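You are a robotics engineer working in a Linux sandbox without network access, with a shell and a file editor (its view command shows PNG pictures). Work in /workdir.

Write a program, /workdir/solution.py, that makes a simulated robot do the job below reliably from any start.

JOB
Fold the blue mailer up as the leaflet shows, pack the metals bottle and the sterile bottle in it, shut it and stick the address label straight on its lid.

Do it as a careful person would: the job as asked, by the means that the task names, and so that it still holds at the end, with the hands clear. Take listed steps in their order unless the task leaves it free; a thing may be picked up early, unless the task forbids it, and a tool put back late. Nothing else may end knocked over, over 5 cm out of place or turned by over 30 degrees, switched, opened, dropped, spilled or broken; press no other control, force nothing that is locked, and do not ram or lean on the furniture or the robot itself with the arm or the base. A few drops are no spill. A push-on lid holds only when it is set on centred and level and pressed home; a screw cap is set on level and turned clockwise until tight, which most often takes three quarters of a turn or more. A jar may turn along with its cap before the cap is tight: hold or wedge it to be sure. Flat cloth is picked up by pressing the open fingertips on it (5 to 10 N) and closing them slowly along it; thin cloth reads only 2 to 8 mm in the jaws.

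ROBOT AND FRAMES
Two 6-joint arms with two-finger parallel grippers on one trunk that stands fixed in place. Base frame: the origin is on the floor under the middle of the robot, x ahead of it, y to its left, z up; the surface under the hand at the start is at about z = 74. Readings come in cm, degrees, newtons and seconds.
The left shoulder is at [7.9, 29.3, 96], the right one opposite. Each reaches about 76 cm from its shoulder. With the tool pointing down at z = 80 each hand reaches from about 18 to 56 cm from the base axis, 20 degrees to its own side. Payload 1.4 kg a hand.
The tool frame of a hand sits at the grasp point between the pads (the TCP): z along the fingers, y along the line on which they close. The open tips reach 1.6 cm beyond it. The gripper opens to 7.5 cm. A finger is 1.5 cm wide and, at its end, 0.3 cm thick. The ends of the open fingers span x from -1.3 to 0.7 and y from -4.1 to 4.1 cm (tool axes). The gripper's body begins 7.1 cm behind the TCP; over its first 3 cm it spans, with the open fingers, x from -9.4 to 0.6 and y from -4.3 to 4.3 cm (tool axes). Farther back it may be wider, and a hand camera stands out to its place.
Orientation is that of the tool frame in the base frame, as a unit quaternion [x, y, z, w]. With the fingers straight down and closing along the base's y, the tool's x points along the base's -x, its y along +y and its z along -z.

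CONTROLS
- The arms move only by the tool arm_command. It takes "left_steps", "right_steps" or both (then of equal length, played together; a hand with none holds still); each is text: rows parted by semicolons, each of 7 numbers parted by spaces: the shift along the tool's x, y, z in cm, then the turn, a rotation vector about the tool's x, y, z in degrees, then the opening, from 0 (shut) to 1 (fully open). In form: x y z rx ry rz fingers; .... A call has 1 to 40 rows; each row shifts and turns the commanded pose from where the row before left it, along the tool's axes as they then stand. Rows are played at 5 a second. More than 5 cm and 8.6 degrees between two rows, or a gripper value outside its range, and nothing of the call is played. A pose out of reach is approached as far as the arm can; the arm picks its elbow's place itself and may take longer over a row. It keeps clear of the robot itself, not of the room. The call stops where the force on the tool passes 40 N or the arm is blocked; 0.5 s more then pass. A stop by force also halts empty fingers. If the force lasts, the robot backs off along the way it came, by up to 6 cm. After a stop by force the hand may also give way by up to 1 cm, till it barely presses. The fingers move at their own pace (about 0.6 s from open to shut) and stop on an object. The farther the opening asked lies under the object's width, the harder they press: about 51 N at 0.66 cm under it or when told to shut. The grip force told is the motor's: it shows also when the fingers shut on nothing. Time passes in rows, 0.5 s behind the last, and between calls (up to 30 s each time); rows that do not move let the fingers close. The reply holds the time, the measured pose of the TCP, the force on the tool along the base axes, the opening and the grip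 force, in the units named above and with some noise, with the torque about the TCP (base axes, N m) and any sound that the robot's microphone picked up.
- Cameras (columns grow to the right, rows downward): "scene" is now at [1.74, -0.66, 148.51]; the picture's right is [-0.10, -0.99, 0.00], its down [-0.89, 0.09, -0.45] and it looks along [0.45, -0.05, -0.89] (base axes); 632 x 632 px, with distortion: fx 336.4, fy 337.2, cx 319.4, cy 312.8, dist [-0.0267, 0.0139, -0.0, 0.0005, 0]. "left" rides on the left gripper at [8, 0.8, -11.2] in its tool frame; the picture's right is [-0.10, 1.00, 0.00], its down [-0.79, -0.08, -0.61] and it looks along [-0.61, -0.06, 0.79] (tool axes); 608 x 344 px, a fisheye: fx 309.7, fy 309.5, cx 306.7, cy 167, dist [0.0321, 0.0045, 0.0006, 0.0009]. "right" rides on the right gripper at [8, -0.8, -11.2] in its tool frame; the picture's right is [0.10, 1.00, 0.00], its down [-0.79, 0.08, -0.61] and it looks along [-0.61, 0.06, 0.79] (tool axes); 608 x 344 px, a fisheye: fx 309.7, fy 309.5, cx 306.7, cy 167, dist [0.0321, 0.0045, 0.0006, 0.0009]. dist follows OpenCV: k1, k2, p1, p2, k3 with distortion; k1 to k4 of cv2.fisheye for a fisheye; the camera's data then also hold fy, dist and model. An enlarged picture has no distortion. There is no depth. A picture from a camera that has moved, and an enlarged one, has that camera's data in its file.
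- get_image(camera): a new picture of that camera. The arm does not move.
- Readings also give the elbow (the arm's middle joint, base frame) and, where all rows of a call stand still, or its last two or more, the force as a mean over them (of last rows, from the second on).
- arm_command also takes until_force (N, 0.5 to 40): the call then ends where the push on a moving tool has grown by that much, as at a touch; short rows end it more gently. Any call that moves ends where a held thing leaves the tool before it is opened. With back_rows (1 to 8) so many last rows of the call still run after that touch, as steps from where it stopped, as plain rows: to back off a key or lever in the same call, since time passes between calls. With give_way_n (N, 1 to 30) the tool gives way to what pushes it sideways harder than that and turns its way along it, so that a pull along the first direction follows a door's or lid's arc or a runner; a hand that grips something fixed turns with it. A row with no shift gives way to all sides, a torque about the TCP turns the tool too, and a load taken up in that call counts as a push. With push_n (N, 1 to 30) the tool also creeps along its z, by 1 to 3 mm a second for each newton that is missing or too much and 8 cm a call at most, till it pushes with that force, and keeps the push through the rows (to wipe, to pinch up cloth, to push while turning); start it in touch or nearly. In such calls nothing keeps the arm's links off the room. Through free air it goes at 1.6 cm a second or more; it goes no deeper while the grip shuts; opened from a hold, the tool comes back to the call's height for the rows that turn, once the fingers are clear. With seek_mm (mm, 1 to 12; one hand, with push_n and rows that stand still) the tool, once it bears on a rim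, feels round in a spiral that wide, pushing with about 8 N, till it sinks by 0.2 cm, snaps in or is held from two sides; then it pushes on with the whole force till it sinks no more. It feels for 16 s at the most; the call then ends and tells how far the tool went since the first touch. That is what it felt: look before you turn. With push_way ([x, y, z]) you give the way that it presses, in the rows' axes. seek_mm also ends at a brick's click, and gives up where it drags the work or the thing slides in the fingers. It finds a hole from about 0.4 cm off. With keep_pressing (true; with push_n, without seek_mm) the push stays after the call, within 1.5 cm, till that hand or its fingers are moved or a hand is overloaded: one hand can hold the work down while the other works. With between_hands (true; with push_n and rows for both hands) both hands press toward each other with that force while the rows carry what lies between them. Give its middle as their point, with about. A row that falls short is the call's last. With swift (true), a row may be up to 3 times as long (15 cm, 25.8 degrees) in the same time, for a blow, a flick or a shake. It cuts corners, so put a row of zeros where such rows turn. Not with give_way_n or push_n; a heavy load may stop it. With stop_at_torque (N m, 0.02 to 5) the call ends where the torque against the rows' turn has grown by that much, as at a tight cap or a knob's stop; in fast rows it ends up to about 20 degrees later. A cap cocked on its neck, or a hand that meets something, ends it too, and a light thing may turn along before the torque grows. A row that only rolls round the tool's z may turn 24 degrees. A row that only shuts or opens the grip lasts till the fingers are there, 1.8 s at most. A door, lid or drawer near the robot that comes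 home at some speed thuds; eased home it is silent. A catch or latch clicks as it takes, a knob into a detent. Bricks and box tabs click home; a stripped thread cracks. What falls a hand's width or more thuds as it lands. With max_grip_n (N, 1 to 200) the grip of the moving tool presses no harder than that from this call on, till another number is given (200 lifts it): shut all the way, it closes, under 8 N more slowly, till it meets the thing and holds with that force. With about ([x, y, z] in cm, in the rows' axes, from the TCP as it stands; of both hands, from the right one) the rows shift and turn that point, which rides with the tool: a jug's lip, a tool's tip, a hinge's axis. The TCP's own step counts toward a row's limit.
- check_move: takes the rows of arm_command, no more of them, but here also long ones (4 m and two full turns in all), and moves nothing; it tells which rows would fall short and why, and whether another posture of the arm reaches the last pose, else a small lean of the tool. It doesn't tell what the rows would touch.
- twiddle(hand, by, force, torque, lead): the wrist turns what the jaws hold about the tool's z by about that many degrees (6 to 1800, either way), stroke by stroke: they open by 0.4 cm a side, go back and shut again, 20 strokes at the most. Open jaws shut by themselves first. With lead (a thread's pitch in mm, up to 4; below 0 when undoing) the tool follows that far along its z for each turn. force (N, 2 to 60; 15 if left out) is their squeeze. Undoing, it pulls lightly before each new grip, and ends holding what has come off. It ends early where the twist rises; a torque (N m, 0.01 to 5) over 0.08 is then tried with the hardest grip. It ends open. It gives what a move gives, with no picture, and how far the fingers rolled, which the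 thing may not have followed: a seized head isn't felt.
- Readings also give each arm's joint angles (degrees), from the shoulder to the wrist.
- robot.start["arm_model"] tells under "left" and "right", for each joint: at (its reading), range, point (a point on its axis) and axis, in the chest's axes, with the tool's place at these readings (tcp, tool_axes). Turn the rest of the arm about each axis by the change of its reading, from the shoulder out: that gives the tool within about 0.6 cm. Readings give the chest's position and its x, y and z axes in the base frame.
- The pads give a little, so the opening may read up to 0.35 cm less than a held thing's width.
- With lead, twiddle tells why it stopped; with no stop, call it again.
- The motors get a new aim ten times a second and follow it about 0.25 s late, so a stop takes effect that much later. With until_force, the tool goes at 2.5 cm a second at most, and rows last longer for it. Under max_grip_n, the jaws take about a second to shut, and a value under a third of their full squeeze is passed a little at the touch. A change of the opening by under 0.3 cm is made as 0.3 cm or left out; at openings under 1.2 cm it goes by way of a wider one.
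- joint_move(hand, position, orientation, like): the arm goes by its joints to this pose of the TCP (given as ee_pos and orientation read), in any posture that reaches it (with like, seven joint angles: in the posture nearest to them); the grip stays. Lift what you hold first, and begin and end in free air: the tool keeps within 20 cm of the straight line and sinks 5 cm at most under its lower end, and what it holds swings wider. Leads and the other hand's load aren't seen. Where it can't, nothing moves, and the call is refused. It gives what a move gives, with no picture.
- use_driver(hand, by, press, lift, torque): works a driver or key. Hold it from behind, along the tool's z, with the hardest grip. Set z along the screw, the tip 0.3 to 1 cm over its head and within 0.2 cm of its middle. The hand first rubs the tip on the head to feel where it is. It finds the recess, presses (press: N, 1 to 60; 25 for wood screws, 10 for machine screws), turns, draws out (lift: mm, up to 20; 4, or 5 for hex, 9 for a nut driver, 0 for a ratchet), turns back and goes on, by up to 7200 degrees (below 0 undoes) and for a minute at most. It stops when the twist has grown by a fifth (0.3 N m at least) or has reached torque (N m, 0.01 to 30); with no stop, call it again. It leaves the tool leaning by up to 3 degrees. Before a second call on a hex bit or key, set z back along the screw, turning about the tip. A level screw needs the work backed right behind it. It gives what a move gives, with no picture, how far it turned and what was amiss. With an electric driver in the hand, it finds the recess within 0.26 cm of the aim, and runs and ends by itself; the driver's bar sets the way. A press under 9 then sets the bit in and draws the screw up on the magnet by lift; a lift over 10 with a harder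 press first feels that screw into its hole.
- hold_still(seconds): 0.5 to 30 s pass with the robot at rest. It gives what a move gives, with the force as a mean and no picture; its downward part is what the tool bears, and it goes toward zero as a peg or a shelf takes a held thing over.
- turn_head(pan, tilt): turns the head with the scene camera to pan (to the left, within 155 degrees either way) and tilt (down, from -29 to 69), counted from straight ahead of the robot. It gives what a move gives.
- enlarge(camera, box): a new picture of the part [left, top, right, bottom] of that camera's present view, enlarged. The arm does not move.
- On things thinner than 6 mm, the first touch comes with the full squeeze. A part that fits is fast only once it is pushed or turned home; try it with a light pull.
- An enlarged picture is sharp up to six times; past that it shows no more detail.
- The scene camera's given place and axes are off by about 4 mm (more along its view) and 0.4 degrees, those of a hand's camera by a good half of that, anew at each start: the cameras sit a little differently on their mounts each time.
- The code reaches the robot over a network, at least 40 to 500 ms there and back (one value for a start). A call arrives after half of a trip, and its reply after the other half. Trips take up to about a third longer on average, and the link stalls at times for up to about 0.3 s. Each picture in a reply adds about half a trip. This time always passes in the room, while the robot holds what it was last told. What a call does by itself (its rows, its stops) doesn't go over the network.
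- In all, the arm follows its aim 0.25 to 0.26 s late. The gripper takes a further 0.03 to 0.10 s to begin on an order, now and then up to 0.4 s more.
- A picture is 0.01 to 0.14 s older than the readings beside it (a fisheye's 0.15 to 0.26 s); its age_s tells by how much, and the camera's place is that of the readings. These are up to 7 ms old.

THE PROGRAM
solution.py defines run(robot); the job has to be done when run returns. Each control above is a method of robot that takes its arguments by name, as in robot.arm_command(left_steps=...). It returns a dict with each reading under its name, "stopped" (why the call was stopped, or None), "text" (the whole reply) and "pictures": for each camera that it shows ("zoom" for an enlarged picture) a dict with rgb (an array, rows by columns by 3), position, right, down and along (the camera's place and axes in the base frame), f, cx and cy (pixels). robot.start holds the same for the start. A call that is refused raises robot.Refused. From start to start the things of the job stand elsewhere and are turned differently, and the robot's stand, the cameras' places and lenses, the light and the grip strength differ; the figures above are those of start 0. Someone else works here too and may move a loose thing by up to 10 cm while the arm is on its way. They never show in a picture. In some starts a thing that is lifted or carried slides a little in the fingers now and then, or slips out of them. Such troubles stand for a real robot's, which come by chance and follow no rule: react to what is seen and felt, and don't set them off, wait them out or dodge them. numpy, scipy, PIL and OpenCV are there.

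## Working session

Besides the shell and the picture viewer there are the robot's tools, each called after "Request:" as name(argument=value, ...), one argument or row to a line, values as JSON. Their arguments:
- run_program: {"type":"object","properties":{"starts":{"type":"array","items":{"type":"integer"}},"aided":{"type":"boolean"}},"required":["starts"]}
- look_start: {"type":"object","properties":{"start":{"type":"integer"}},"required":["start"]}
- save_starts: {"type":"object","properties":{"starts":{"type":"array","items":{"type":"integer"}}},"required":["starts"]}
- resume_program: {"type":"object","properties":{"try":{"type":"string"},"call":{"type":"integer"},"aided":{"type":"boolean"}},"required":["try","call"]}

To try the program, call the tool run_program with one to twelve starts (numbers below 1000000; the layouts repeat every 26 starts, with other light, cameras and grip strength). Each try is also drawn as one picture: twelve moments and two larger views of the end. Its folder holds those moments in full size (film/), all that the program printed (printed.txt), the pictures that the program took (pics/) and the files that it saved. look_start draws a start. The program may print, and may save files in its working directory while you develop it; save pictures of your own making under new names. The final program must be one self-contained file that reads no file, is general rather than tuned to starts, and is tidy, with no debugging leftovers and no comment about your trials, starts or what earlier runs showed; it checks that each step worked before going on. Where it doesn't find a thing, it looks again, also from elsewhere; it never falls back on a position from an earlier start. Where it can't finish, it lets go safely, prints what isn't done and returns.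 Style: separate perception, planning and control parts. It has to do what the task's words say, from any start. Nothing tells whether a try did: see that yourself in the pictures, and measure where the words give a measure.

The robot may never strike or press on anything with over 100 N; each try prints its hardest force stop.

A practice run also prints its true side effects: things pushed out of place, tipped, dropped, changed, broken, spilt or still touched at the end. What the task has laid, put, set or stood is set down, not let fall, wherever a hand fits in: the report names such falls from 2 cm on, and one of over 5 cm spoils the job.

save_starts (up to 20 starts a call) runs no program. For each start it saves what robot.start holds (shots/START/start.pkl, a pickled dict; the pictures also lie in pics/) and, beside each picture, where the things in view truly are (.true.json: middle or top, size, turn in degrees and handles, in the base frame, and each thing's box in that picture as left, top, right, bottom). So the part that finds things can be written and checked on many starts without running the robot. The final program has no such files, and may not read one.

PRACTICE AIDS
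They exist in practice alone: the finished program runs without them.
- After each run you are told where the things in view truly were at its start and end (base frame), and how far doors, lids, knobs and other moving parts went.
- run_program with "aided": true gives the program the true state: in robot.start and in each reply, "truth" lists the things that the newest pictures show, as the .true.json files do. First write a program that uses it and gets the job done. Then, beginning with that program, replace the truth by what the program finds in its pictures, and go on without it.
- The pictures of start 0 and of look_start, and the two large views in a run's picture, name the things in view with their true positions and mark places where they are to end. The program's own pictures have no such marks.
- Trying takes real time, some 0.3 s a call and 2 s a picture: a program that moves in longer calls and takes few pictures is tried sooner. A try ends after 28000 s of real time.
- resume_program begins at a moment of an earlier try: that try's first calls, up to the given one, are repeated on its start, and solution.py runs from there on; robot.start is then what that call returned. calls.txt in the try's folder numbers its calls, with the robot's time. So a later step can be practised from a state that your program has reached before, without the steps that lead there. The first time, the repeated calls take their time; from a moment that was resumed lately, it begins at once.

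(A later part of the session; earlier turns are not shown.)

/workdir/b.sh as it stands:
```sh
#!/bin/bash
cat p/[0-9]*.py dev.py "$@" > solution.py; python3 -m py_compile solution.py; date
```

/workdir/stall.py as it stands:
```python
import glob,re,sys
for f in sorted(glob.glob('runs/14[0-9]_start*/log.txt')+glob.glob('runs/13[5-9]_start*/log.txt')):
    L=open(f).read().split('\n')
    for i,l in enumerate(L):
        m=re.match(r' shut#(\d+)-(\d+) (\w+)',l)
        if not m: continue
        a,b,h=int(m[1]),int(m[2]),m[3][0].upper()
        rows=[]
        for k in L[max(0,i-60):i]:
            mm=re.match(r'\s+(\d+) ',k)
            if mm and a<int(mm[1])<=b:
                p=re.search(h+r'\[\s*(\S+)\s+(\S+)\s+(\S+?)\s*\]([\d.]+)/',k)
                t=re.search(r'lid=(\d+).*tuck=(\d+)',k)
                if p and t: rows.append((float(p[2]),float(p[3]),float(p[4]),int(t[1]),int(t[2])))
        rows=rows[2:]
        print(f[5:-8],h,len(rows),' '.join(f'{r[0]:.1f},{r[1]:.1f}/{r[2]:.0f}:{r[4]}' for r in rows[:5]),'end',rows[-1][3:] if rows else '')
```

```bash
cd /workdir && python3 stall.py | cut -c1-100 | head -50; cat m.py | head -40
```

```text
139_start209 L 28 -1.3,14.5/3:45 -2.7,12.0/4:47 -2.4,9.3/5:79 -2.4,9.3/5:79 -2.4,9.3/5:79 end (54, 4
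140_start209 L 23 -1.6,14.4/3:45 -3.6,11.1/4:47 -2.8,9.5/5:81 -2.1,9.9/4:103 -2.0,10.0/4:104 end (91
141_start221 L 18 -1.2,14.1/4:64 -3.2,10.1/5:75 -2.7,9.6/5:93 -1.5,10.3/4:111 -1.9,9.4/4:115 end (92
141_start222 L 16 -1.0,14.4/3:58 -3.1,10.6/4:65 -2.3,9.6/5:94 -1.6,10.1/4:109 -1.5,9.3/4:123 end (91
141_start223 R 20 -1.3,14.1/4:60 -3.3,10.6/5:69 -2.4,9.8/5:93 -1.5,10.1/4:112 -2.0,9.4/4:115 end (91
141_start224 R 22 -0.9,14.7/3:57 -3.4,10.7/5:68 -2.4,9.7/5:95 -1.6,10.1/4:114 -2.2,9.1/4:115 end (91
141_start225 L 24 -0.9,13.9/4:64 -2.5,10.1/5:65 -2.3,9.3/5:65 -0.5,10.6/4:68 -0.8,10.5/4:65 end (33,
141_start225 L 24 -1.1,13.7/4:69 -2.7,10.1/5:83 -2.4,9.4/5:95 -1.3,10.2/4:115 -1.8,9.3/4:115 end (92
141_start226 L 24 -1.1,14.6/3:52 -3.2,10.6/5:59 -2.2,9.7/5:95 -1.5,10.2/4:108 -2.0,9.0/4:115 end (92
141_start227 L 24 -0.8,14.8/3:58 -3.3,10.9/5:65 -2.4,9.4/5:99 -1.8,9.9/4:112 -2.3,9.2/4:115 end (91,
141_start228 L 18 -0.5,14.6/3:62 -3.4,10.7/5:66 -2.4,9.7/5:93 -1.8,10.0/4:111 -2.2,9.1/4:120 end (92
141_start229 L 17 -0.7,14.4/4:57 -3.0,10.4/5:66 -2.4,9.5/5:91 -1.6,10.1/4:108 -1.8,9.2/4:122 end (91
141_start230 R 16 -0.8,14.7/4:63 -3.0,10.7/5:74 -2.3,9.7/5:99 -1.5,10.2/4:113 -1.6,9.6/4:121 end (91
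141_start231 L 16 -1.8,14.1/4:61 -3.4,10.4/5:78 -2.4,9.6/5:101 -1.4,10.4/4:116 -1.6,9.5/4:126 end (9
143_start220 L 22 -1.4,14.6/4:60 -3.1,10.5/5:74 -2.1,9.9/5:97 -1.3,10.2/4:111 -1.3,10.1/4:115 end (9
144_start232 L 16 -0.8,14.0/4:73 -2.7,10.1/5:83 -2.6,9.3/5:95 -1.5,10.1/4:112 -1.4,9.7/3:124 end (91
144_start233 R 18 -1.0,14.4/4:62 -3.2,10.4/5:72 -2.6,9.6/5:92 -1.4,10.3/4:112 -1.7,9.6/4:115 end (91
144_start234 L 22 -0.7,14.1/4:63 -2.7,10.3/5:72 -2.3,9.6/5:91 -1.6,10.0/4:109 -2.1,8.9/4:115 end (92
144_start235 L 18 -0.9,14.4/4:64 -3.3,10.1/5:71 -3.0,9.5/5:86 -2.0,10.1/4:106 -2.2,9.1/4:115 end (91
144_start236 L 22 -0.7,14.0/4:70 -2.9,10.4/5:79 -2.4,9.3/5:97 -1.3,10.2/4:115 -1.8,9.5/3:115 end (91
144_start237 L 22 -0.7,14.1/4:59 -2.6,10.4/5:68 -1.9,9.5/5:95 -0.9,10.0/4:110 -1.5,9.0/4:115 end (91
144_start239 L 22 -0.7,14.0/4:70 -2.8,10.4/5:79 -2.5,9.7/5:94 -1.5,9.9/4:114 -2.0,9.1/4:115 end (92,
144_start240 L 24 -0.8,14.5/4:64 -2.9,10.3/5:74 -2.4,9.6/5:94 -1.4,10.0/4:114 -2.0,9.2/4:115 end (91
144_start241 L 20 -0.7,14.5/3:61 -2.9,10.8/5:65 -2.4,9.5/5:90 -1.8,9.8/4:108 -2.1,9.0/4:117 end (91,
144_start242 R 24 -0.7,14.0/4:69 -2.7,9.9/5:90 -2.1,9.6/5:103 -1.1,9.9/4:115 -1.7,10.0/3:115 end (92
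144_start243 L 22 -0.8,14.6/3:59 -3.0,10.6/5:67 -2.2,9.7/5:95 -1.2,10.1/4:113 -1.7,9.3/4:115 end (91
147_start247 L 18 -1.5,13.9/4:65 -3.1,10.4/5:77 -2.7,9.6/5:93 -1.9,10.1/4:108 -1.8,9.8/3:115 end (92
147_start255 L 22 -1.4,14.2/4:60 -3.0,10.6/5:74 -2.1,9.5/5:101 -1.3,10.1/4:114 -1.8,9.5/4:115 end (9
147_start256 R 20 -1.6,14.1/4:66 -3.5,10.3/5:81 -3.0,9.5/5:97 -1.9,10.2/4:114 -2.4,9.5/4:115 end (91
147_start257 L 24 -0.6,14.3/4:60 -2.8,10.5/5:70 -2.1,9.5/5:94 -1.2,9.9/4:114 -1.8,9.1/4:115 end (91,
147_start258 L 20 -0.8,14.3/4:67 -3.1,9.9/5:79 -2.7,9.5/5:92 -1.6,10.4/4:111 -1.9,9.6/4:115 end (92,
147_start259 L 17 -0.6,14.5/4:58 -3.0,10.4/5:64 -2.6,9.7/5:84 -1.7,10.1/4:105 -1.9,9.3/4:118 end (91
147_start260 L 18 -0.8,14.6/4:61 -3.2,10.4/5:70 -2.6,9.6/5:90 -2.0,9.7/4:106 -2.0,9.1/4:115 end (92,
147_start261 L 24 -1.5,14.9/3:39 -3.7,11.0/4:41 -0.6,10.6/5:38 -0.7,10.3/5:38 -1.1,10.0/5:38 end (87
147_start262 L 18 -1.4,13.9/4:64 -3.0,10.7/5:75 -2.2,9.8/5:98 -1.5,10.0/4:114 -2.0,9.3/4:115 end (92
147_start263 L 20 -1.2,14.0/4:61 -3.2,10.1/5:71 -2.3,9.7/5:95 -1.3,10.4/4:112 -2.0,9.3/4:115 end (91
147_start264 L 18 -1.1,14.5/4:58 -3.2,10.6/5:69 -2.6,9.4/5:91 -1.8,10.2/4:106 -2.2,9.1/4:115 end (91
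147_start265 L 19 -1.6,14.1/4:61 -3.3,10.7/5:72 -2.3,9.7/5:98 -1.6,10.3/4:110 -1.9,9.5/4:115 end (92
148_start261 L 17 -1.0,14.8/3:56 -3.4,10.7/5:64 -2.7,9.4/5:91 -2.0,10.0/4:108 -2.1,9.1/4:120 end (91
149_start261 L 26 -1.1,15.0/3:39 -3.6,11.1/4:39 -0.9,10.3/5:38 -1.0,10.1/5:38 -1.6,9.8/5:38 end (57,
#!/usr/bin/env python3
# m.py 'run:call:first:last[:python]' ...   one solution.py for several resume points, told apart by the robot's time
import sys,glob,json,re,subprocess
out='SPECS=[]\n'
for i,spec in enumerate(sys.argv[1:]):
    run,call,first,last,*code=spec.split(':',4); call=int(call)
    d=sorted(glob.glob(f'runs/{run}')+glob.glob(f'runs/{run}_*'))[0]
    S=json.load(open(f'{d}/state{call:04d}.json'))
    t=[float(l.split()[1]) for l in open(d+'/calls.txt') if l.split()[0]==str(call)][0]
    out+=f'def spec{i}(j,b):\n    global LOUD,DETAIL,LIMIT\n    {(code or ["pass"])[0]}\n    j.play({first},{last})\nSPECS.append(({t},{S!r},spec{i}))\n'
out+='''def run(robot):
    t,S,f=min(SPECS,key=lambda s:abs(s[0]-robot.start['time']))
    j=begin(robot,S); j.body.n0=j.body.n
    try: f(j,j.body)
    except Limit: print('LIMIT #%d'%j.body.n)
'''
open('exp/_r.py','w').write(out); subprocess.run(['./b.sh','exp/_r.py'])
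```

Request:
resume_program(
  try="147_start261",
  call=649,
  aided=true,
)

```text
start 261: the program ran to its end; ended at 1542 s after 136 calls; force stops 0; side effects: none; picture: runs/150_start261/film.png
truly, at the start (base frame, cm): blue mailer middle [45.6, -7.4, 74.1], turned -111.0 degrees; metals bottle middle [53.3, 21.8, 75.7], turned -35.0 degrees; blue mailer inside top [46.0, -7.6, 74.2], turned -111.0 degrees; sterile bottle middle [62.7, 16.3, 75.7], turned -4.0 degrees; address label middle [58.2, -35.3, 81.5], turned -103.0 degrees; blue mailer right front ear middle [34.2, -15.5, 74.1], turned to -0.0 degrees (shut 90.0, open 0.0); blue mailer front wall middle [38.4, -4.6, 74.1], turned to 0.0 degrees (shut 90.0, open 0.0); blue mailer right outer wall middle [41.2, -18.7, 74.1], turned to 0.0 degrees (shut 90.0, open 0.0); blue mailer right wall top middle [40.2, -21.2, 74.1], turned to 0.0 degrees (shut 90.0, open 0.0); blue mailer right inner wall middle [39.2, -23.7, 74.1], turned to 0.0 degrees (shut 90.0, open 0.0); blue mailer right back ear middle [48.5, -21.0, 74.1], turned to 0.0 degrees (shut 90.0, open 0.0); blue mailer back wall middle [52.9, -10.3, 74.1], turned to -0.0 degrees (shut 90.0, open 0.0); blue mailer left front ear middle [42.7, 6.2, 74.1], turned to -0.0 degrees (shut 90.0, open 0.0); blue mailer left outer wall middle [50.0, 3.8, 74.1], turned to -0.0 degrees (shut 90.0, open 0.0); blue mailer right lid wing middle [56.3, -23.0, 74.1], turned to 0.0 degrees (shut 90.0, open 0.0); blue mailer left wall top middle [51.0, 6.4, 74.1], turned to 0.0 degrees (shut 90.0, open 0.0)
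truly, at the end (base frame, cm): blue mailer middle [39.9, 4.6, 74.1], turned -103.0 degrees; metals bottle middle [40.6, 0.8, 75.9], turned 166.0 degrees; blue mailer inside top [40.3, 4.5, 74.2], turned -103.0 degrees; sterile bottle middle [41.9, 6.6, 75.9], turned 77.0 degrees; address label middle [58.2, -35.3, 81.5], turned -103.0 degrees; blue mailer right lid wing middle [38.3, -3.8, 82.1], turned to 96.3 degrees (shut 90.0, open 0.0); blue mailer right wall top middle [37.8, -4.6, 79.1], turned to 86.0 degrees (shut 90.0, open 0.0); blue mailer right outer wall middle [37.8, -4.8, 76.6], turned to 89.5 degrees (shut 90.0, open 0.0); blue mailer right inner wall middle [37.9, -4.3, 76.7], turned to 93.2 degrees (shut 90.0, open 0.0); blue mailer right front ear middle [34.9, -3.9, 76.4], turned to 89.5 degrees (shut 90.0, open 0.0); blue mailer left lid wing middle [42.1, 13.0, 82.1], turned to 92.1 degrees (shut 90.0, open 0.0); blue mailer left wall top middle [42.0, 13.7, 79.1], turned to 87.8 degrees (shut 90.0, open 0.0); blue mailer tuck flap middle [36.4, 5.4, 87.5], turned to 38.3 degrees (shut 90.0, open 0.0); blue mailer left outer wall middle [42.0, 14.0, 76.6], turned to 89.5 degrees (shut 90.0, open 0.0); blue mailer lid middle [41.7, 4.2, 83.1], turned to 38.1 degrees (shut 90.0, open 0.0); blue mailer left inner wall middle [41.9, 13.5, 76.7], turned to 91.4 degrees (shut 90.0, open 0.0)
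truly, parts that move: blue mailer right front ear turns from 90 (shut) to 0 (open) degrees: -0 at the start, -0 to 90 on the way, 89.5 at the end; blue mailer front wall turns from 90 (shut) to 0 (open) degrees: 0 at the start, 0 to 90.2 on the way, 90.2 at the end; blue mailer right outer wall turns from 90 (shut) to 0 (open) degrees: 0 at the start, 0 to 90.5 on the way, 89.5 at the end; blue mailer right wall top turns from 90 (shut) to 0 (open) degrees: 0 at the start, 0 to 86.2 on the way, 86 at the end; blue mailer right inner wall turns from 90 (shut) to 0 (open) degrees: 0 at the start, 0 to 93.2 on the way, 93.2 at the end; blue mailer right back ear turns from 90 (shut) to 0 (open) degrees: 0 at the start, 0 to 0 on the way, 0 at the end; blue mailer back wall turns from 90 (shut) to 0 (open) degrees: -0 at the start, -0 to 91.5 on the way, 91.4 at the end; blue mailer left front ear turns from 90 (shut) to 0 (open) degrees: -0 at the start, -0 to -0 on the way, -0 at the end
GAVE UP 8 shutting the lid #785 the lid does not stay shut
```

```bash
cd /workdir && rm -rf p_150 && cp -r p p_150 && cat p/[0-9]*.py > solution.py && python3 -m py_compile solution.py && awk 'length>132' solution.py | wc -l; wc -l solution.py; grep -n -i "truth\|debug\|trial\|start [0-9]\|open(\|pickle\|print(" solution.py; python3 -m pyflakes solution.py 2>/dev/null | head
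```

```text
0
2877 solution.py
2500:            print(f'Stopped because {trouble}. Not done: {", ".join(left)}.')
```

Request:
run_program(
  starts=[266,267,268,269,270,271,272,273,274,275,276,277],
)

```text
start 266: the program ran to its end; ended at 1491 s after 734 calls; force stops 0; side effects: none; picture: runs/151_start266/film.png
truly, at the start (base frame, cm): blue mailer middle [39.0, 12.2, 74.1], turned -99.0 degrees; metals bottle middle [44.2, 32.5, 75.9], turned -60.0 degrees; blue mailer inside top [39.4, 12.2, 74.2], turned -99.0 degrees; sterile bottle middle [55.3, 30.4, 75.7], turned -34.0 degrees; address label middle [45.3, -30.7, 81.5], turned -58.0 degrees; blue mailer right front ear middle [29.7, 1.9, 74.1], turned to -0.0 degrees (shut 90.0, open 0.0); blue mailer right inner wall middle [36.4, -5.1, 74.1], turned to 0.0 degrees (shut 90.0, open 0.0); blue mailer right wall top middle [36.8, -2.4, 74.1], turned to 0.0 degrees (shut 90.0, open 0.0); blue mailer right outer wall middle [37.2, 0.3, 74.1], turned to 0.0 degrees (shut 90.0, open 0.0); blue mailer right back ear middle [44.8, -0.4, 74.1], turned to 0.0 degrees (shut 90.0, open 0.0); blue mailer front wall middle [31.4, 13.4, 74.1], turned to -0.0 degrees (shut 90.0, open 0.0); blue mailer back wall middle [46.8, 11.0, 74.1], turned to -0.0 degrees (shut 90.0, open 0.0); blue mailer right lid wing middle [52.9, -0.6, 74.1], turned to 0.0 degrees (shut 90.0, open 0.0); blue mailer left front ear middle [33.2, 24.9, 74.1], turned to -0.0 degrees (shut 90.0, open 0.0); label feeder middle [49.0, -28.4, 77.7], turned -58.0 degrees; blue mailer lid middle [54.4, 9.9, 74.1], turned to -0.0 degrees (shut 90.0, open 0.0)
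truly, at the end (base frame, cm): blue mailer middle [43.2, 6.1, 74.1], turned -93.0 degrees; sterile bottle middle [44.2, 9.0, 75.9], turned -92.0 degrees; address label middle [43.8, 4.0, 79.0], turned -94.0 degrees; label feeder middle [49.0, -28.4, 77.7], turned -58.0 degrees; blue mailer left wall top middle [43.8, 15.5, 79.1], turned to 93.8 degrees (shut 90.0, open 0.0); blue mailer left front ear middle [40.8, 15.6, 76.5], turned to 89.5 degrees (shut 90.0, open 0.0); blue mailer left outer wall middle [43.8, 15.7, 76.6], turned to 89.5 degrees (shut 90.0, open 0.0); blue mailer left inner wall middle [43.8, 15.2, 76.6], turned to 85.4 degrees (shut 90.0, open 0.0); blue mailer left lid wing middle [43.6, 14.5, 77.1], turned to 102.2 degrees (shut 90.0, open 0.0); blue mailer front wall middle [37.9, 6.4, 76.6], turned to 89.2 degrees (shut 90.0, open 0.0); blue mailer tuck flap middle [38.1, 6.4, 76.5], turned to 88.5 degrees (shut 90.0, open 0.0); blue mailer lid middle [43.2, 6.1, 78.9], turned to 91.0 degrees (shut 90.0, open 0.0)
truly, parts that move: blue mailer right front ear turns from 90 (shut) to 0 (open) degrees: -0 at the start, -68.5 to 150 on the way, 89.5 at the end; blue mailer right inner wall turns from 90 (shut) to 0 (open) degrees: 0 at the start, 0 to 124.6 on the way, 92.5 at the end; blue mailer right wall top turns from 90 (shut) to 0 (open) degrees: 0 at the start, 0 to 89.4 on the way, 86.6 at the end; blue mailer right outer wall turns from 90 (shut) to 0 (open) degrees: 0 at the start, -0.1 to 90.9 on the way, 89.5 at the end; blue mailer right back ear turns from 90 (shut) to 0 (open) degrees: 0 at the start, -30.3 to 145.5 on the way, 89.5 at the end; blue mailer front wall turns from 90 (shut) to 0 (open) degrees: -0 at the start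, -0 to 160 on the way, 89.2 at the end; blue mailer back wall turns from 90 (shut) to 0 (open) degrees: -0 at the start, -0.7 to 154.3 on the way, 91.3 at the end; blue mailer right lid wing turns from 90 (shut) to 0 (open) degrees: 0 at the start, 0 to 172 on the way, 99.4 at the end

start 267: the program ran to its end; ended at 1513 s after 724 calls; force stops 1, the hardest at 40 N; side effects: none; picture: runs/151_start267/film.png
truly, at the start (base frame, cm): blue mailer middle [38.0, 18.2, 74.1], turned -117.0 degrees; metals bottle middle [38.1, 41.3, 75.7], turned 1.0 degrees; blue mailer inside top [38.4, 18.0, 74.2], turned -117.0 degrees; sterile bottle middle [58.5, 34.8, 75.7], turned -59.0 degrees; address label middle [61.0, -19.4, 81.5], turned -125.0 degrees; blue mailer right inner wall middle [30.0, 2.6, 74.1], turned to 0.0 degrees (shut 90.0, open 0.0); blue mailer right wall top middle [31.2, 5.0, 74.1], turned to 0.0 degrees (shut 90.0, open 0.0); blue mailer right outer wall middle [32.5, 7.4, 74.1], turned to 0.0 degrees (shut 90.0, open 0.0); blue mailer right front ear middle [25.9, 11.3, 74.1], turned to -0.0 degrees (shut 90.0, open 0.0); blue mailer left front ear middle [36.5, 32.0, 74.1], turned to -0.0 degrees (shut 90.0, open 0.0); blue mailer right back ear middle [39.5, 4.3, 74.1], turned to 0.0 degrees (shut 90.0, open 0.0); blue mailer left outer wall middle [43.5, 28.9, 74.1], turned to 0.0 degrees (shut 90.0, open 0.0); blue mailer front wall middle [31.1, 21.7, 74.1], turned to 0.0 degrees (shut 90.0, open 0.0); blue mailer left wall top middle [44.8, 31.4, 74.1], turned to 0.0 degrees (shut 90.0, open 0.0); blue mailer left inner wall middle [46.0, 33.8, 74.1], turned to 0.0 degrees (shut 90.0, open 0.0); blue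 mailer right lid wing middle [47.1, 1.6, 74.1], turned to 0.0 degrees (shut 90.0, open 0.0)
truly, at the end (base frame, cm): blue mailer middle [40.6, -3.0, 74.1], turned -95.0 degrees; address label middle [40.5, -5.4, 79.0], turned -96.0 degrees; blue mailer right wall top middle [39.8, -12.4, 79.1], turned to 87.1 degrees (shut 90.0, open 0.0); blue mailer right front ear middle [36.8, -12.1, 76.5], turned to 89.5 degrees (shut 90.0, open 0.0); blue mailer right outer wall middle [39.8, -12.6, 76.6], turned to 89.5 degrees (shut 90.0, open 0.0); blue mailer right inner wall middle [39.8, -12.1, 76.7], turned to 92.1 degrees (shut 90.0, open 0.0); blue mailer right lid wing middle [39.7, -11.7, 77.1], turned to 92.1 degrees (shut 90.0, open 0.0); blue mailer left wall top middle [41.4, 6.3, 79.1], turned to 85.5 degrees (shut 90.0, open 0.0); blue mailer left front ear middle [38.4, 6.6, 76.5], turned to 89.5 degrees (shut 90.0, open 0.0); blue mailer left outer wall middle [41.4, 6.5, 76.6], turned to 89.5 degrees (shut 90.0, open 0.0); blue mailer left inner wall middle [41.4, 6.0, 76.7], turned to 93.7 degrees (shut 90.0, open 0.0); blue mailer left lid wing middle [41.2, 5.4, 77.1], turned to 97.9 degrees (shut 90.0, open 0.0)
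truly, parts that move: blue mailer right inner wall turns from 90 (shut) to 0 (open) degrees: 0 at the start, 0 to 108.6 on the way, 92.1 at the end; blue mailer right wall top turns from 90 (shut) to 0 (open) degrees: 0 at the start, -1 to 103.8 on the way, 87.1 at the end; blue mailer right outer wall turns from 90 (shut) to 0 (open) degrees: 0 at the start, -0.1 to 90.5 on the way, 89.5 at the end; blue mailer right front ear turns from 90 (shut) to 0 (open) degrees: -0 at the start, -51.6 to 162.7 on the way, 89.5 at the end; blue mailer left front ear turns from 90 (shut) to 0 (open) degrees: -0 at the start, -51.6 to 147.1 on the way, 89.5 at the end; blue mailer right back ear turns from 90 (shut) to 0 (open) degrees: 0 at the start, -37.4 to 142.8 on the way, 89.5 at the end; blue mailer left outer wall turns from 90 (shut) to 0 (open) degrees: 0 at the start, -4.9 to 90.6 on the way, 89.5 at the end; blue mailer front wall turns from 90 (shut) to 0 (open) degrees: 0 at the start, 0 to 155.5 on the way, 89.3 at the end

start 268: the program ran to its end; ended at 1348 s after 671 calls; force stops 0; side effects: none; picture: runs/151_start268/film.png
truly, at the start (base frame, cm): blue mailer middle [42.3, -6.0, 74.1], turned -69.0 degrees; metals bottle middle [66.5, 29.2, 75.7], turned -113.0 degrees; blue mailer inside top [42.7, -5.9, 74.2], turned -69.0 degrees; sterile bottle middle [61.8, 19.5, 75.7], turned -172.0 degrees; address label middle [49.8, -34.0, 81.5], turned -73.0 degrees; blue mailer front wall middle [35.0, -8.7, 74.1], turned to 0.0 degrees (shut 90.0, open 0.0); blue mailer right front ear middle [39.3, -19.6, 74.1], turned to -0.0 degrees (shut 90.0, open 0.0); blue mailer left front ear middle [31.1, 2.2, 74.1], turned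 to -0.0 degrees (shut 90.0, open 0.0); blue mailer right outer wall middle [46.6, -17.3, 74.1], turned to 0.0 degrees (shut 90.0, open 0.0); blue mailer right wall top middle [47.5, -19.9, 74.1], turned to 0.0 degrees (shut 90.0, open 0.0); blue mailer left outer wall middle [38.0, 5.3, 74.1], turned to 0.0 degrees (shut 90.0, open 0.0); blue mailer right inner wall middle [48.5, -22.4, 74.1], turned to 0.0 degrees (shut 90.0, open 0.0); blue mailer back wall middle [49.6, -3.3, 74.1], turned to -0.0 degrees (shut 90.0, open 0.0); blue mailer left wall top middle [37.1, 7.9, 74.1], turned to 0.0 degrees (shut 90.0, open 0.0); blue mailer right back ear middle [53.6, -14.2, 74.1], turned to 0.0 degrees (shut 90.0, open 0.0); blue mailer left inner wall middle [36.1, 10.4, 74.1], turned to 0.0 degrees (shut 90.0, open 0.0)
truly, at the end (base frame, cm): blue mailer middle [42.2, 9.2, 74.1], turned -93.0 degrees; metals bottle middle [43.2, 6.3, 75.9], turned -93.0 degrees; blue mailer inside top [42.6, 9.1, 74.2], turned -93.0 degrees; sterile bottle middle [42.3, 12.1, 75.9], turned -90.0 degrees; address label middle [42.3, 7.0, 79.0], turned -93.0 degrees; blue mailer left wall top middle [42.6, 18.5, 79.1], turned to 85.2 degrees (shut 90.0, open 0.0); blue mailer left front ear middle [39.6, 18.7, 76.5], turned to 89.5 degrees (shut 90.0, open 0.0); blue mailer left outer wall middle [42.6, 18.7, 76.6], turned to 89.5 degrees (shut 90.0, open 0.0); blue mailer left inner wall middle [42.6, 18.2, 76.7], turned to 93.9 degrees (shut 90.0, open 0.0); label feeder middle [53.9, -32.7, 77.7], turned -73.0 degrees; blue mailer left lid wing middle [42.5, 17.5, 77.1], turned to 102.1 degrees (shut 90.0, open 0.0); blue mailer front wall middle [36.8, 9.4, 76.6], turned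 to 89.4 degrees (shut 90.0, open 0.0); blue mailer tuck flap middle [37.0, 9.4, 76.5], turned to 88.0 degrees (shut 90.0, open 0.0); blue mailer lid middle [42.2, 9.2, 78.9], turned to 91.4 degrees (shut 90.0, open 0.0)
truly, parts that move: blue mailer front wall turns from 90 (shut) to 0 (open) degrees: 0 at the start, 0 to 153.6 on the way, 89.4 at the end; blue mailer right front ear turns from 90 (shut) to 0 (open) degrees: -0 at the start, -45.2 to 155.9 on the way, 89.5 at the end; blue mailer left front ear turns from 90 (shut) to 0 (open) degrees: -0 at the start, -45.2 to 142.2 on the way, 89.5 at the end; blue mailer right outer wall turns from 90 (shut) to 0 (open) degrees: 0 at the start, -5.1 to 90.6 on the way, 89.5 at the end; blue mailer right wall top turns from 90 (shut) to 0 (open) degrees: 0 at the start, -1.1 to 103.9 on the way, 86.1 at the end; blue mailer left outer wall turns from 90 (shut) to 0 (open) degrees: 0 at the start, 0 to 90.7 on the way, 89.5 at the end; blue mailer right inner wall turns from 90 (shut) to 0 (open) degrees: 0 at the start, 0 to 113.7 on the way, 93.1 at the end; blue mailer back wall turns from 90 (shut) to 0 (open) degrees: -0 at the start, -0 to 155.6 on the way, 90.9 at the end

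start 269: the program ran to its end; ended at 1855 s after 939 calls; force stops 0; side effects: none; picture: runs/151_start269/film.png
truly, at the start (base frame, cm): blue mailer middle [49.9, -2.5, 74.1], turned 109.0 degrees; metals bottle middle [53.2, 35.5, 75.7], turned 3.0 degrees; blue mailer inside top [49.5, -2.7, 74.2], turned 109.0 degrees; sterile bottle middle [48.8, 25.1, 75.7], turned -111.0 degrees; address label middle [48.9, -29.6, 81.5], turned -120.0 degrees; blue mailer tuck flap middle [28.2, -9.8, 74.1], turned to -0.0 degrees (shut 90.0, open 0.0); blue mailer lid middle [35.2, -7.5, 74.1], turned to -0.0 degrees (shut 90.0, open 0.0); blue mailer left lid wing middle [38.4, -17.6, 74.1], turned to 0.0 degrees (shut 90.0, open 0.0); blue mailer back wall middle [42.5, -5.0, 74.1], turned to -0.0 degrees (shut 90.0, open 0.0); blue mailer right lid wing middle [31.6, 2.5, 74.1], turned to 0.0 degrees (shut 90.0, open 0.0); blue mailer left back ear middle [46.3, -16.0, 74.1], turned to 0.0 degrees (shut 90.0, open 0.0); blue mailer right back ear middle [38.9, 6.1, 74.1], turned to 0.0 degrees (shut 90.0, open 0.0); blue mailer left outer wall middle [53.7, -14.0, 74.1], turned to -0.0 degrees (shut 90.0, open 0.0); blue mailer left wall top middle [54.6, -16.6, 74.1], turned to 0.0 degrees (shut 90.0, open 0.0); blue mailer right outer wall middle [46.0, 8.9, 74.1], turned to 0.0 degrees (shut 90.0, open 0.0); blue mailer left inner wall middle [55.4, -19.2, 74.1], turned to 0.0 degrees (shut 90.0, open 0.0)
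truly, at the end (base frame, cm): blue mailer middle [41.7, 8.5, 74.1], turned -94.0 degrees; metals bottle middle [43.2, 11.1, 75.9], turned -94.0 degrees; address label middle [41.8, 6.1, 79.0], turned -95.0 degrees; blue mailer left wall top middle [42.4, 17.9, 79.1], turned to 95.6 degrees (shut 90.0, open 0.0); blue mailer left front ear middle [39.3, 18.0, 76.5], turned to 89.5 degrees (shut 90.0, open 0.0); blue mailer left outer wall middle [42.4, 18.1, 76.6], turned to 89.5 degrees (shut 90.0, open 0.0); blue mailer left lid wing middle [42.2, 17.2, 77.1], turned to 92.4 degrees (shut 90.0, open 0.0); label feeder middle [52.6, -31.8, 77.7], turned -120.0 degrees; blue mailer left inner wall middle [42.4, 17.6, 76.6], turned to 83.6 degrees (shut 90.0, open 0.0); blue mailer front wall middle [36.4, 8.9, 76.6], turned to 89.3 degrees (shut 90.0, open 0.0); blue mailer tuck flap middle [36.6, 8.8, 76.5], turned to 88.4 degrees (shut 90.0, open 0.0); blue mailer lid middle [41.7, 8.5, 78.9], turned to 91.1 degrees (shut 90.0, open 0.0)
truly, parts that move: blue mailer tuck flap turns from 90 (shut) to 0 (open) degrees: -0 at the start, -1.4 to 129.7 on the way, 88.4 at the end; blue mailer lid turns from 90 (shut) to 0 (open) degrees: -0 at the start, -6 to 91.1 on the way, 91.1 at the end; blue mailer left lid wing turns from 90 (shut) to 0 (open) degrees: 0 at the start, -1.1 to 172 on the way, 92.4 at the end; blue mailer back wall turns from 90 (shut) to 0 (open) degrees: -0 at the start, -0.4 to 157.9 on the way, 91.2 at the end; blue mailer right lid wing turns from 90 (shut) to 0 (open) degrees: 0 at the start, 0 to 172 on the way, 98.5 at the end; blue mailer left back ear turns from 90 (shut) to 0 (open) degrees: 0 at the start, -43.2 to 140.6 on the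 way, 89.5 at the end; blue mailer right back ear turns from 90 (shut) to 0 (open) degrees: 0 at the start, -42.4 to 145.3 on the way, 89.5 at the end; blue mailer left outer wall turns from 90 (shut) to 0 (open) degrees: -0 at the start, -5.1 to 90.6 on the way, 89.5 at the end

start 270: the program ran to its end; ended at 1569 s after 649 calls; force stops 0; side effects: none; picture: runs/151_start270/film.png
truly, at the start (base frame, cm): blue mailer middle [45.6, 2.5, 74.1], turned -151.0 degrees; metals bottle middle [55.8, 28.7, 75.7], turned 78.0 degrees; blue mailer inside top [45.8, 2.2, 74.2], turned -151.0 degrees; sterile bottle middle [41.6, 26.9, 75.7], turned -163.0 degrees; address label middle [57.6, -40.4, 81.5], turned -97.0 degrees; blue mailer right inner wall middle [30.2, -5.9, 74.1], turned to 0.0 degrees (shut 90.0, open 0.0); blue mailer right wall top middle [32.6, -4.6, 74.1], turned to 0.0 degrees (shut 90.0, open 0.0); blue mailer right back ear middle [39.1, -9.8, 74.1], turned to 0.0 degrees (shut 90.0, open 0.0); blue mailer right outer wall middle [35.0, -3.3, 74.1], turned to -0.0 degrees (shut 90.0, open 0.0); blue mailer right lid wing middle [43.8, -16.3, 74.1], turned to 0.0 degrees (shut 90.0, open 0.0); blue mailer right front ear middle [31.7, 3.6, 74.1], turned to -0.0 degrees (shut 90.0, open 0.0); blue mailer back wall middle [49.3, -4.3, 74.1], turned to -0.0 degrees (shut 90.0, open 0.0); blue mailer lid middle [53.0, -11.1, 74.1], turned to -0.0 degrees (shut 90.0, open 0.0); blue mailer front wall middle [41.9, 9.3, 74.1], turned to 0.0 degrees (shut 90.0, open 0.0); blue mailer tuck flap middle [56.5, -17.6, 74.1], turned to -0.0 degrees (shut 90.0, open 0.0); blue mailer left back ear middle [59.5, 1.4, 74.1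], turned to 0.0 degrees (shut 90.0, open 0.0)
truly, at the end (base frame, cm): blue mailer middle [41.8, 10.3, 74.1], turned -89.0 degrees; metals bottle middle [42.3, 13.3, 75.9], turned 92.0 degrees; address label middle [42.2, 7.8, 79.0], turned -90.0 degrees; blue mailer left wall top middle [41.7, 19.7, 79.1], turned to 92.7 degrees (shut 90.0, open 0.0); blue mailer left front ear middle [38.7, 19.6, 76.5], turned to 89.5 degrees (shut 90.0, open 0.0); blue mailer left outer wall middle [41.7, 19.9, 76.6], turned to 89.5 degrees (shut 90.0, open 0.0); blue mailer left lid wing middle [41.6, 19.0, 77.1], turned to 93.2 degrees (shut 90.0, open 0.0); blue mailer left inner wall middle [41.7, 19.4, 76.6], turned to 86.5 degrees (shut 90.0, open 0.0); blue mailer front wall middle [36.5, 10.3, 76.6], turned to 89.3 degrees (shut 90.0, open 0.0); blue mailer tuck flap middle [36.7, 10.2, 76.5], turned to 88.3 degrees (shut 90.0, open 0.0); blue mailer lid middle [41.8, 10.3, 78.9], turned to 91.2 degrees (shut 90.0, open 0.0); label feeder middle [61.9, -40.9, 77.7], turned -97.0 degrees; blue mailer back wall middle [47.1, 10.4, 76.6], turned to 91.1 degrees (shut 90.0, open 0.0)
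truly, parts that move: blue mailer right inner wall turns from 90 (shut) to 0 (open) degrees: 0 at the start, 0 to 125.9 on the way, 92.5 at the end; blue mailer right wall top turns from 90 (shut) to 0 (open) degrees: 0 at the start, 0 to 89 on the way, 86.7 at the end; blue mailer right back ear turns from 90 (shut) to 0 (open) degrees: 0 at the start, -35.1 to 145.5 on the way, 89.5 at the end; blue mailer right outer wall turns from 90 (shut) to 0 (open) degrees: -0 at the start, -0 to 91 on the way, 89.5 at the end; blue mailer right lid wing turns from 90 (shut) to 0 (open) degrees: 0 at the start, 0 to 172 on the way, 103.1 at the end; blue mailer right front ear turns from 90 (shut) to 0 (open) degrees: -0 at the start, -35.4 to 148.7 on the way, 89.5 at the end; blue mailer back wall turns from 90 (shut) to 0 (open) degrees: -0 at the start, -0.2 to 155.8 on the way, 91.1 at the end; blue mailer lid turns from 90 (shut) to 0 (open) degrees: -0 at the start, -7.6 to 91.5 on the way, 91.2 at the end

start 271: the program ran to its end; ended at 1554 s after 742 calls; force stops 3, the hardest at 40 N; side effects: none; picture: runs/151_start271/film.png
truly, at the start (base frame, cm): blue mailer middle [49.0, 23.0, 74.1], turned -150.0 degrees; metals bottle middle [44.3, 42.3, 75.7], turned -173.0 degrees; blue mailer inside top [49.2, 22.7, 74.2], turned -150.0 degrees; sterile bottle middle [62.5, 44.5, 75.7], turned 169.0 degrees; address label middle [52.5, -17.0, 81.5], turned -126.0 degrees; blue mailer right front ear middle [35.1, 23.7, 74.1], turned to -0.0 degrees (shut 90.0, open 0.0); blue mailer front wall middle [45.1, 29.7, 74.1], turned to 0.0 degrees (shut 90.0, open 0.0); blue mailer right inner wall middle [33.9, 14.1, 74.1], turned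 to 0.0 degrees (shut 90.0, open 0.0); blue mailer right wall top middle [36.2, 15.5, 74.1], turned to 0.0 degrees (shut 90.0, open 0.0); blue mailer right back ear middle [42.8, 10.5, 74.1], turned to 0.0 degrees (shut 90.0, open 0.0); blue mailer right outer wall middle [38.6, 16.9, 74.1], turned to 0.0 degrees (shut 90.0, open 0.0); blue mailer right lid wing middle [47.8, 4.1, 74.1], turned to 0.0 degrees (shut 90.0, open 0.0); blue mailer left front ear middle [55.2, 35.5, 74.1], turned to -0.0 degrees (shut 90.0, open 0.0); blue mailer left outer wall middle [59.4, 29.1, 74.1], turned to 0.0 degrees (shut 90.0, open 0.0); blue mailer back wall middle [52.9, 16.3, 74.1], turned to -0.0 degrees (shut 90.0, open 0.0); blue mailer left wall top middle [61.8, 30.5, 74.1], turned to 0.0 degrees (shut 90.0, open 0.0)
truly, at the end (base frame, cm): blue mailer middle [41.6, -0.6, 74.1], turned -88.0 degrees; address label middle [41.8, -3.2, 79.0], turned -89.0 degrees; blue mailer right wall top middle [41.9, -10.0, 79.1], turned to 81.5 degrees (shut 90.0, open 0.0); blue mailer right front ear middle [38.8, -10.1, 76.5], turned to 89.5 degrees (shut 90.0, open 0.0); blue mailer right outer wall middle [41.9, -10.2, 76.6], turned to 89.5 degrees (shut 90.0, open 0.0); blue mailer right inner wall middle [41.9, -9.7, 76.7], turned to 97.6 degrees (shut 90.0, open 0.0); blue mailer right lid wing middle [41.7, -9.1, 77.1], turned to 98.8 degrees (shut 90.0, open 0.0); blue mailer left wall top middle [41.4, 8.7, 79.1], turned to 88.0 degrees (shut 90.0, open 0.0); blue mailer left front ear middle [38.3, 8.6, 76.5], turned to 89.5 degrees (shut 90.0, open 0.0); label feeder middle [55.9, -19.5, 77.7], turned -126.0 degrees; blue mailer left outer wall middle [41.4, 9.0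, 76.6], turned to 89.5 degrees (shut 90.0, open 0.0); blue mailer left inner wall middle [41.4, 8.4, 76.7], turned to 91.1 degrees (shut 90.0, open 0.0); blue mailer left lid wing middle [41.3, 8.0, 77.1], turned to 91.9 degrees (shut 90.0, open 0.0)
truly, parts that move: blue mailer right front ear turns from 90 (shut) to 0 (open) degrees: -0 at the start, -75.9 to 157.8 on the way, 89.5 at the end; blue mailer front wall turns from 90 (shut) to 0 (open) degrees: 0 at the start, 0 to 162.7 on the way, 89.2 at the end; blue mailer right inner wall turns from 90 (shut) to 0 (open) degrees: 0 at the start, -0.1 to 126.1 on the way, 97.6 at the end; blue mailer right wall top turns from 90 (shut) to 0 (open) degrees: 0 at the start, -1.2 to 87.4 on the way, 81.5 at the end; blue mailer right back ear turns from 90 (shut) to 0 (open) degrees: 0 at the start, -28.6 to 147.5 on the way, 89.5 at the end; blue mailer right outer wall turns from 90 (shut) to 0 (open) degrees: 0 at the start, -0.1 to 90.9 on the way, 89.5 at the end; blue mailer right lid wing turns from 90 (shut) to 0 (open) degrees: 0 at the start, 0 to 172 on the way, 98.8 at the end; blue mailer left front ear turns from 90 (shut) to 0 (open) degrees: -0 at the start, -75.9 to 155.7 on the way, 89.5 at the end

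start 272: the program ran to its end; ended at 1523 s after 725 calls; force stops 0; side effects: none; picture: runs/151_start272/film.png
truly, at the start (base frame, cm): blue mailer middle [33.8, -8.6, 74.1], turned -50.0 degrees; metals bottle middle [47.0, 21.2, 75.7], turned -152.0 degrees; blue mailer inside top [34.1, -8.3, 74.2], turned -50.0 degrees; sterile bottle middle [37.1, 40.9, 75.7], turned 29.0 degrees; address label middle [38.4, -35.5, 81.5], turned -71.0 degrees; blue mailer front wall middle [27.8, -13.5, 74.1], turned to 0.0 degrees (shut 90.0, open 0.0); blue mailer left front ear middle [20.5, -4.5, 74.1], turned to -0.0 degrees (shut 90.0, open 0.0); blue mailer left outer wall middle [26.1, 0.7, 74.1], turned to -0.0 degrees (shut 90.0, open 0.0); blue mailer left wall top middle [24.3, 2.8, 74.1], turned to 0.0 degrees (shut 90.0, open 0.0); blue mailer left back ear middle [32.2, 5.3, 74.1], turned to 0.0 degrees (shut 90.0, open 0.0); blue mailer left inner wall middle [22.6, 4.9, 74.1], turned to 0.0 degrees (shut 90.0, open 0.0); blue mailer left lid wing middle [39.1, 9.6, 74.1], turned to 0.0 degrees (shut 90.0, open 0.0); blue mailer back wall middle [39.8, -3.6, 74.1], turned to -0.0 degrees (shut 90.0, open 0.0); blue mailer right front ear middle [35.4, -22.4, 74.1], turned to -0.0 degrees (shut 90.0, open 0.0); blue mailer right outer wall middle [41.5, -17.9, 74.1], turned to 0.0 degrees (shut 90.0, open 0.0); blue mailer right wall top middle [43.3, -20.0, 74.1], turned to 0.0 degrees (shut 90.0, open 0.0)
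truly, at the end (base frame, cm): blue mailer middle [41.8, 7.4, 74.1], turned -93.0 degrees; metals bottle middle [43.3, 10.1, 75.9], turned -91.0 degrees; sterile bottle middle [43.1, 4.4, 75.9], turned -92.0 degrees; address label middle [41.6, 5.0, 79.0], turned -93.0 degrees; label feeder middle [42.5, -34.1, 77.7], turned -71.0 degrees; blue mailer left wall top middle [42.2, 16.7, 79.1], turned to 94.6 degrees (shut 90.0, open 0.0); blue mailer left front ear middle [39.2, 16.9, 76.5], turned to 89.5 degrees (shut 90.0, open 0.0); blue mailer left outer wall middle [42.2, 17.0, 76.6], turned to 89.5 degrees (shut 90.0, open 0.0); blue mailer left lid wing middle [42.1, 15.9, 77.1], turned to 96.3 degrees (shut 90.0, open 0.0); blue mailer left inner wall middle [42.2, 16.4, 76.6], turned to 84.5 degrees (shut 90.0, open 0.0); blue mailer front wall middle [36.4, 7.6, 76.6], turned to 89.2 degrees (shut 90.0, open 0.0); blue mailer tuck flap middle [36.6, 7.6, 76.5], turned to 88.4 degrees (shut 90.0, open 0.0); blue mailer lid middle [41.8, 7.4, 78.9], turned to 91.0 degrees (shut 90.0, open 0.0)
truly, parts that move: blue mailer front wall turns from 90 (shut) to 0 (open) degrees: 0 at the start, 0 to 157.1 on the way, 89.2 at the end; blue mailer left front ear turns from 90 (shut) to 0 (open) degrees: -0 at the start, -58 to 147.5 on the way, 89.5 at the end; blue mailer left outer wall turns from 90 (shut) to 0 (open) degrees: -0 at the start, -7.9 to 90.5 on the way, 89.5 at the end; blue mailer left wall top turns from 90 (shut) to 0 (open) degrees: 0 at the start, -1.2 to 103.7 on the way, 94.6 at the end; blue mailer left back ear turns from 90 (shut) to 0 (open) degrees: 0 at the start, -39.9 to 141.6 on the way, 89.5 at the end; blue mailer left inner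 wall turns from 90 (shut) to 0 (open) degrees: 0 at the start, 0 to 108.3 on the way, 84.5 at the end; blue mailer left lid wing turns from 90 (shut) to 0 (open) degrees: 0 at the start, -2.6 to 172 on the way, 96.3 at the end; blue mailer back wall turns from 90 (shut) to 0 (open) degrees: -0 at the start, -0.1 to 157 on the way, 91.2 at the end

start 273: the program ran to its end; ended at 1529 s after 654 calls; force stops 0; side effects: none; picture: runs/151_start273/film.png
truly, at the start (base frame, cm): blue mailer middle [38.0, -8.0, 74.1], turned -113.0 degrees; metals bottle middle [52.8, 17.8, 75.7], turned 162.0 degrees; blue mailer inside top [38.4, -8.1, 74.2], turned -113.0 degrees; sterile bottle middle [41.1, 19.8, 75.7], turned 123.0 degrees; address label middle [41.7, -36.9, 81.5], turned -80.0 degrees; blue mailer right front ear middle [26.4, -15.6, 74.1], turned to -0.0 degrees (shut 90.0, open 0.0); blue mailer right outer wall middle [33.2, -19.1, 74.1], turned to 0.0 degrees (shut 90.0, open 0.0); blue mailer front wall middle [30.9, -4.9, 74.1], turned to 0.0 degrees (shut 90.0, open 0.0); blue mailer right wall top middle [32.2, -21.6, 74.1], turned to 0.0 degrees (shut 90.0, open 0.0); blue mailer right inner wall middle [31.1, -24.1, 74.1], turned to 0.0 degrees (shut 90.0, open 0.0); blue mailer right back ear middle [40.4, -21.7, 74.1], turned to 0.0 degrees (shut 90.0, open 0.0); blue mailer back wall middle [45.2, -11.1, 74.1], turned to -0.0 degrees (shut 90.0, open 0.0); blue mailer left front ear middle [35.7, 5.7, 74.1], turned to -0.0 degrees (shut 90.0, open 0.0); blue mailer left outer wall middle [42.8, 3.1, 74.1], turned to 0.0 degrees (shut 90.0, open 0.0); blue mailer right lid wing middle [48.2, -23.9, 74.1],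 turned to 0.0 degrees (shut 90.0, open 0.0); blue mailer lid middle [52.3, -14.1, 74.1], turned to -0.0 degrees (shut 90.0, open 0.0)
truly, at the end (base frame, cm): blue mailer middle [41.7, 7.0, 74.1], turned -95.0 degrees; sterile bottle middle [42.3, 9.7, 75.9], turned 86.0 degrees; address label middle [41.7, 4.3, 79.0], turned -97.0 degrees; label feeder middle [45.9, -36.1, 77.7], turned -80.0 degrees; blue mailer left wall top middle [42.5, 16.3, 79.1], turned to 95.3 degrees (shut 90.0, open 0.0); blue mailer left front ear middle [39.5, 16.6, 76.5], turned to 89.5 degrees (shut 90.0, open 0.0); blue mailer left outer wall middle [42.6, 16.5, 76.6], turned to 89.5 degrees (shut 90.0, open 0.0); blue mailer left inner wall middle [42.5, 16.0, 76.6], turned to 83.8 degrees (shut 90.0, open 0.0); blue mailer left lid wing middle [42.3, 15.3, 77.1], turned to 103.2 degrees (shut 90.0, open 0.0); blue mailer front wall middle [36.4, 7.4, 76.6], turned to 89.3 degrees (shut 90.0, open 0.0); blue mailer tuck flap middle [36.6, 7.4, 76.5], turned to 88.3 degrees (shut 90.0, open 0.0); blue mailer lid middle [41.7, 7.0, 78.9], turned to 91.2 degrees (shut 90.0, open 0.0)
truly, parts that move: blue mailer right front ear turns from 90 (shut) to 0 (open) degrees: -0 at the start, -61 to 158.1 on the way, 89.5 at the end; blue mailer right outer wall turns from 90 (shut) to 0 (open) degrees: 0 at the start, -0.5 to 90.6 on the way, 89.5 at the end; blue mailer front wall turns from 90 (shut) to 0 (open) degrees: 0 at the start, 0 to 159.5 on the way, 89.3 at the end; blue mailer right wall top turns from 90 (shut) to 0 (open) degrees: 0 at the start, 0 to 90.8 on the way, 88 at the end; blue mailer right inner wall turns from 90 (shut) to 0 (open) degrees: 0 at the start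, 0 to 122.3 on the way, 91.2 at the end; blue mailer right back ear turns from 90 (shut) to 0 (open) degrees: 0 at the start, -37.4 to 147.3 on the way, 89.5 at the end; blue mailer back wall turns from 90 (shut) to 0 (open) degrees: -0 at the start, -0.2 to 156.1 on the way, 91.1 at the end; blue mailer left front ear turns from 90 (shut) to 0 (open) degrees: -0 at the start, -61 to 152.7 on the way, 89.5 at the end

start 274: the program ran to its end; ended at 1659 s after 751 calls; force stops 1, the hardest at 40 N; side effects: none; picture: runs/151_start274/film.png
truly, at the start (base frame, cm): blue mailer middle [41.8, -8.9, 74.1], turned -119.0 degrees; metals bottle middle [45.3, 20.7, 75.7], turned 153.0 degrees; blue mailer inside top [42.1, -9.1, 74.2], turned -119.0 degrees; sterile bottle middle [31.6, 18.5, 75.7], turned -93.0 degrees; address label middle [38.8, -32.6, 81.5], turned -119.0 degrees; blue mailer right front ear middle [29.5, -15.4, 74.1], turned to -0.0 degrees (shut 90.0, open 0.0); blue mailer right wall top middle [34.7, -21.9, 74.1], turned to 0.0 degrees (shut 90.0, open 0.0); blue mailer right outer wall middle [36.0, -19.5, 74.1], turned to 0.0 degrees (shut 90.0, open 0.0); blue mailer right inner wall middle [33.4, -24.3, 74.1], turned to 0.0 degrees (shut 90.0, open 0.0); blue mailer left front ear middle [40.6, 5.0, 74.1], turned to -0.0 degrees (shut 90.0, open 0.0); blue mailer front wall middle [35.0, -5.2, 74.1], turned to 0.0 degrees (shut 90.0, open 0.0); blue mailer right back ear middle [42.9, -22.7, 74.1], turned to 0.0 degrees (shut 90.0, open 0.0); label feeder middle [42.5, -34.6, 77.7], turned -119.0 degrees; blue mailer left wall top middle [48.9, 4.1, 74.1], turned to 0.0 degrees (shut 90.0, open 0.0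); blue mailer left outer wall middle [47.6, 1.7, 74.1], turned to 0.0 degrees (shut 90.0, open 0.0); blue mailer left inner wall middle [50.2, 6.5, 74.1], turned to 0.0 degrees (shut 90.0, open 0.0)
truly, at the end (base frame, cm): blue mailer middle [41.0, 8.9, 74.1], turned -87.0 degrees; metals bottle middle [41.9, 12.2, 75.9], turned -87.0 degrees; sterile bottle middle [42.5, 6.3, 75.9], turned -85.0 degrees; address label middle [41.3, 6.9, 79.0], turned -87.0 degrees; label feeder middle [42.5, -34.6, 77.7], turned -119.0 degrees; blue mailer left wall top middle [40.4, 18.3, 79.1], turned to 94.9 degrees (shut 90.0, open 0.0); blue mailer left front ear middle [37.4, 18.1, 76.5], turned to 89.5 degrees (shut 90.0, open 0.0); blue mailer left outer wall middle [40.4, 18.5, 76.6], turned to 89.5 degrees (shut 90.0, open 0.0); blue mailer left lid wing middle [40.3, 17.6, 77.1], turned to 92.8 degrees (shut 90.0, open 0.0); blue mailer left inner wall middle [40.4, 18.0, 76.6], turned to 84.2 degrees (shut 90.0, open 0.0); blue mailer front wall middle [35.7, 8.6, 76.6], turned to 89.2 degrees (shut 90.0, open 0.0); blue mailer tuck flap middle [35.9, 8.6, 76.5], turned to 88.5 degrees (shut 90.0, open 0.0); blue mailer lid middle [41.0, 8.9, 78.9], turned to 91.0 degrees (shut 90.0, open 0.0); blue mailer back wall middle [46.2, 9.2, 76.6], turned to 91.2 degrees (shut 90.0, open 0.0)
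truly, parts that move: blue mailer right front ear turns from 90 (shut) to 0 (open) degrees: -0 at the start, -62.7 to 159.7 on the way, 89.5 at the end; blue mailer right wall top turns from 90 (shut) to 0 (open) degrees: 0 at the start, -0.1 to 87.2 on the way, 84.8 at the end; blue mailer right outer wall turns from 90 (shut) to 0 (open) degrees: 0 at the start, -1.1 to 90.6 on the way, 89.5 at the end; blue mailer right inner wall turns from 90 (shut) to 0 (open) degrees: 0 at the start, 0 to 125.5 on the way, 94.3 at the end; blue mailer left front ear turns from 90 (shut) to 0 (open) degrees: -0 at the start, -62.7 to 148.7 on the way, 89.5 at the end; blue mailer front wall turns from 90 (shut) to 0 (open) degrees: 0 at the start, 0 to 158.3 on the way, 89.2 at the end; blue mailer right back ear turns from 90 (shut) to 0 (open) degrees: 0 at the start, -33.9 to 144.1 on the way, 89.5 at the end; blue mailer left wall top turns from 90 (shut) to 0 (open) degrees: 0 at the start, -1.3 to 103.4 on the way, 94.9 at the end

start 275: the program ran to its end; ended at 1495 s after 671 calls; force stops 0; side effects: none; picture: runs/151_start275/film.png
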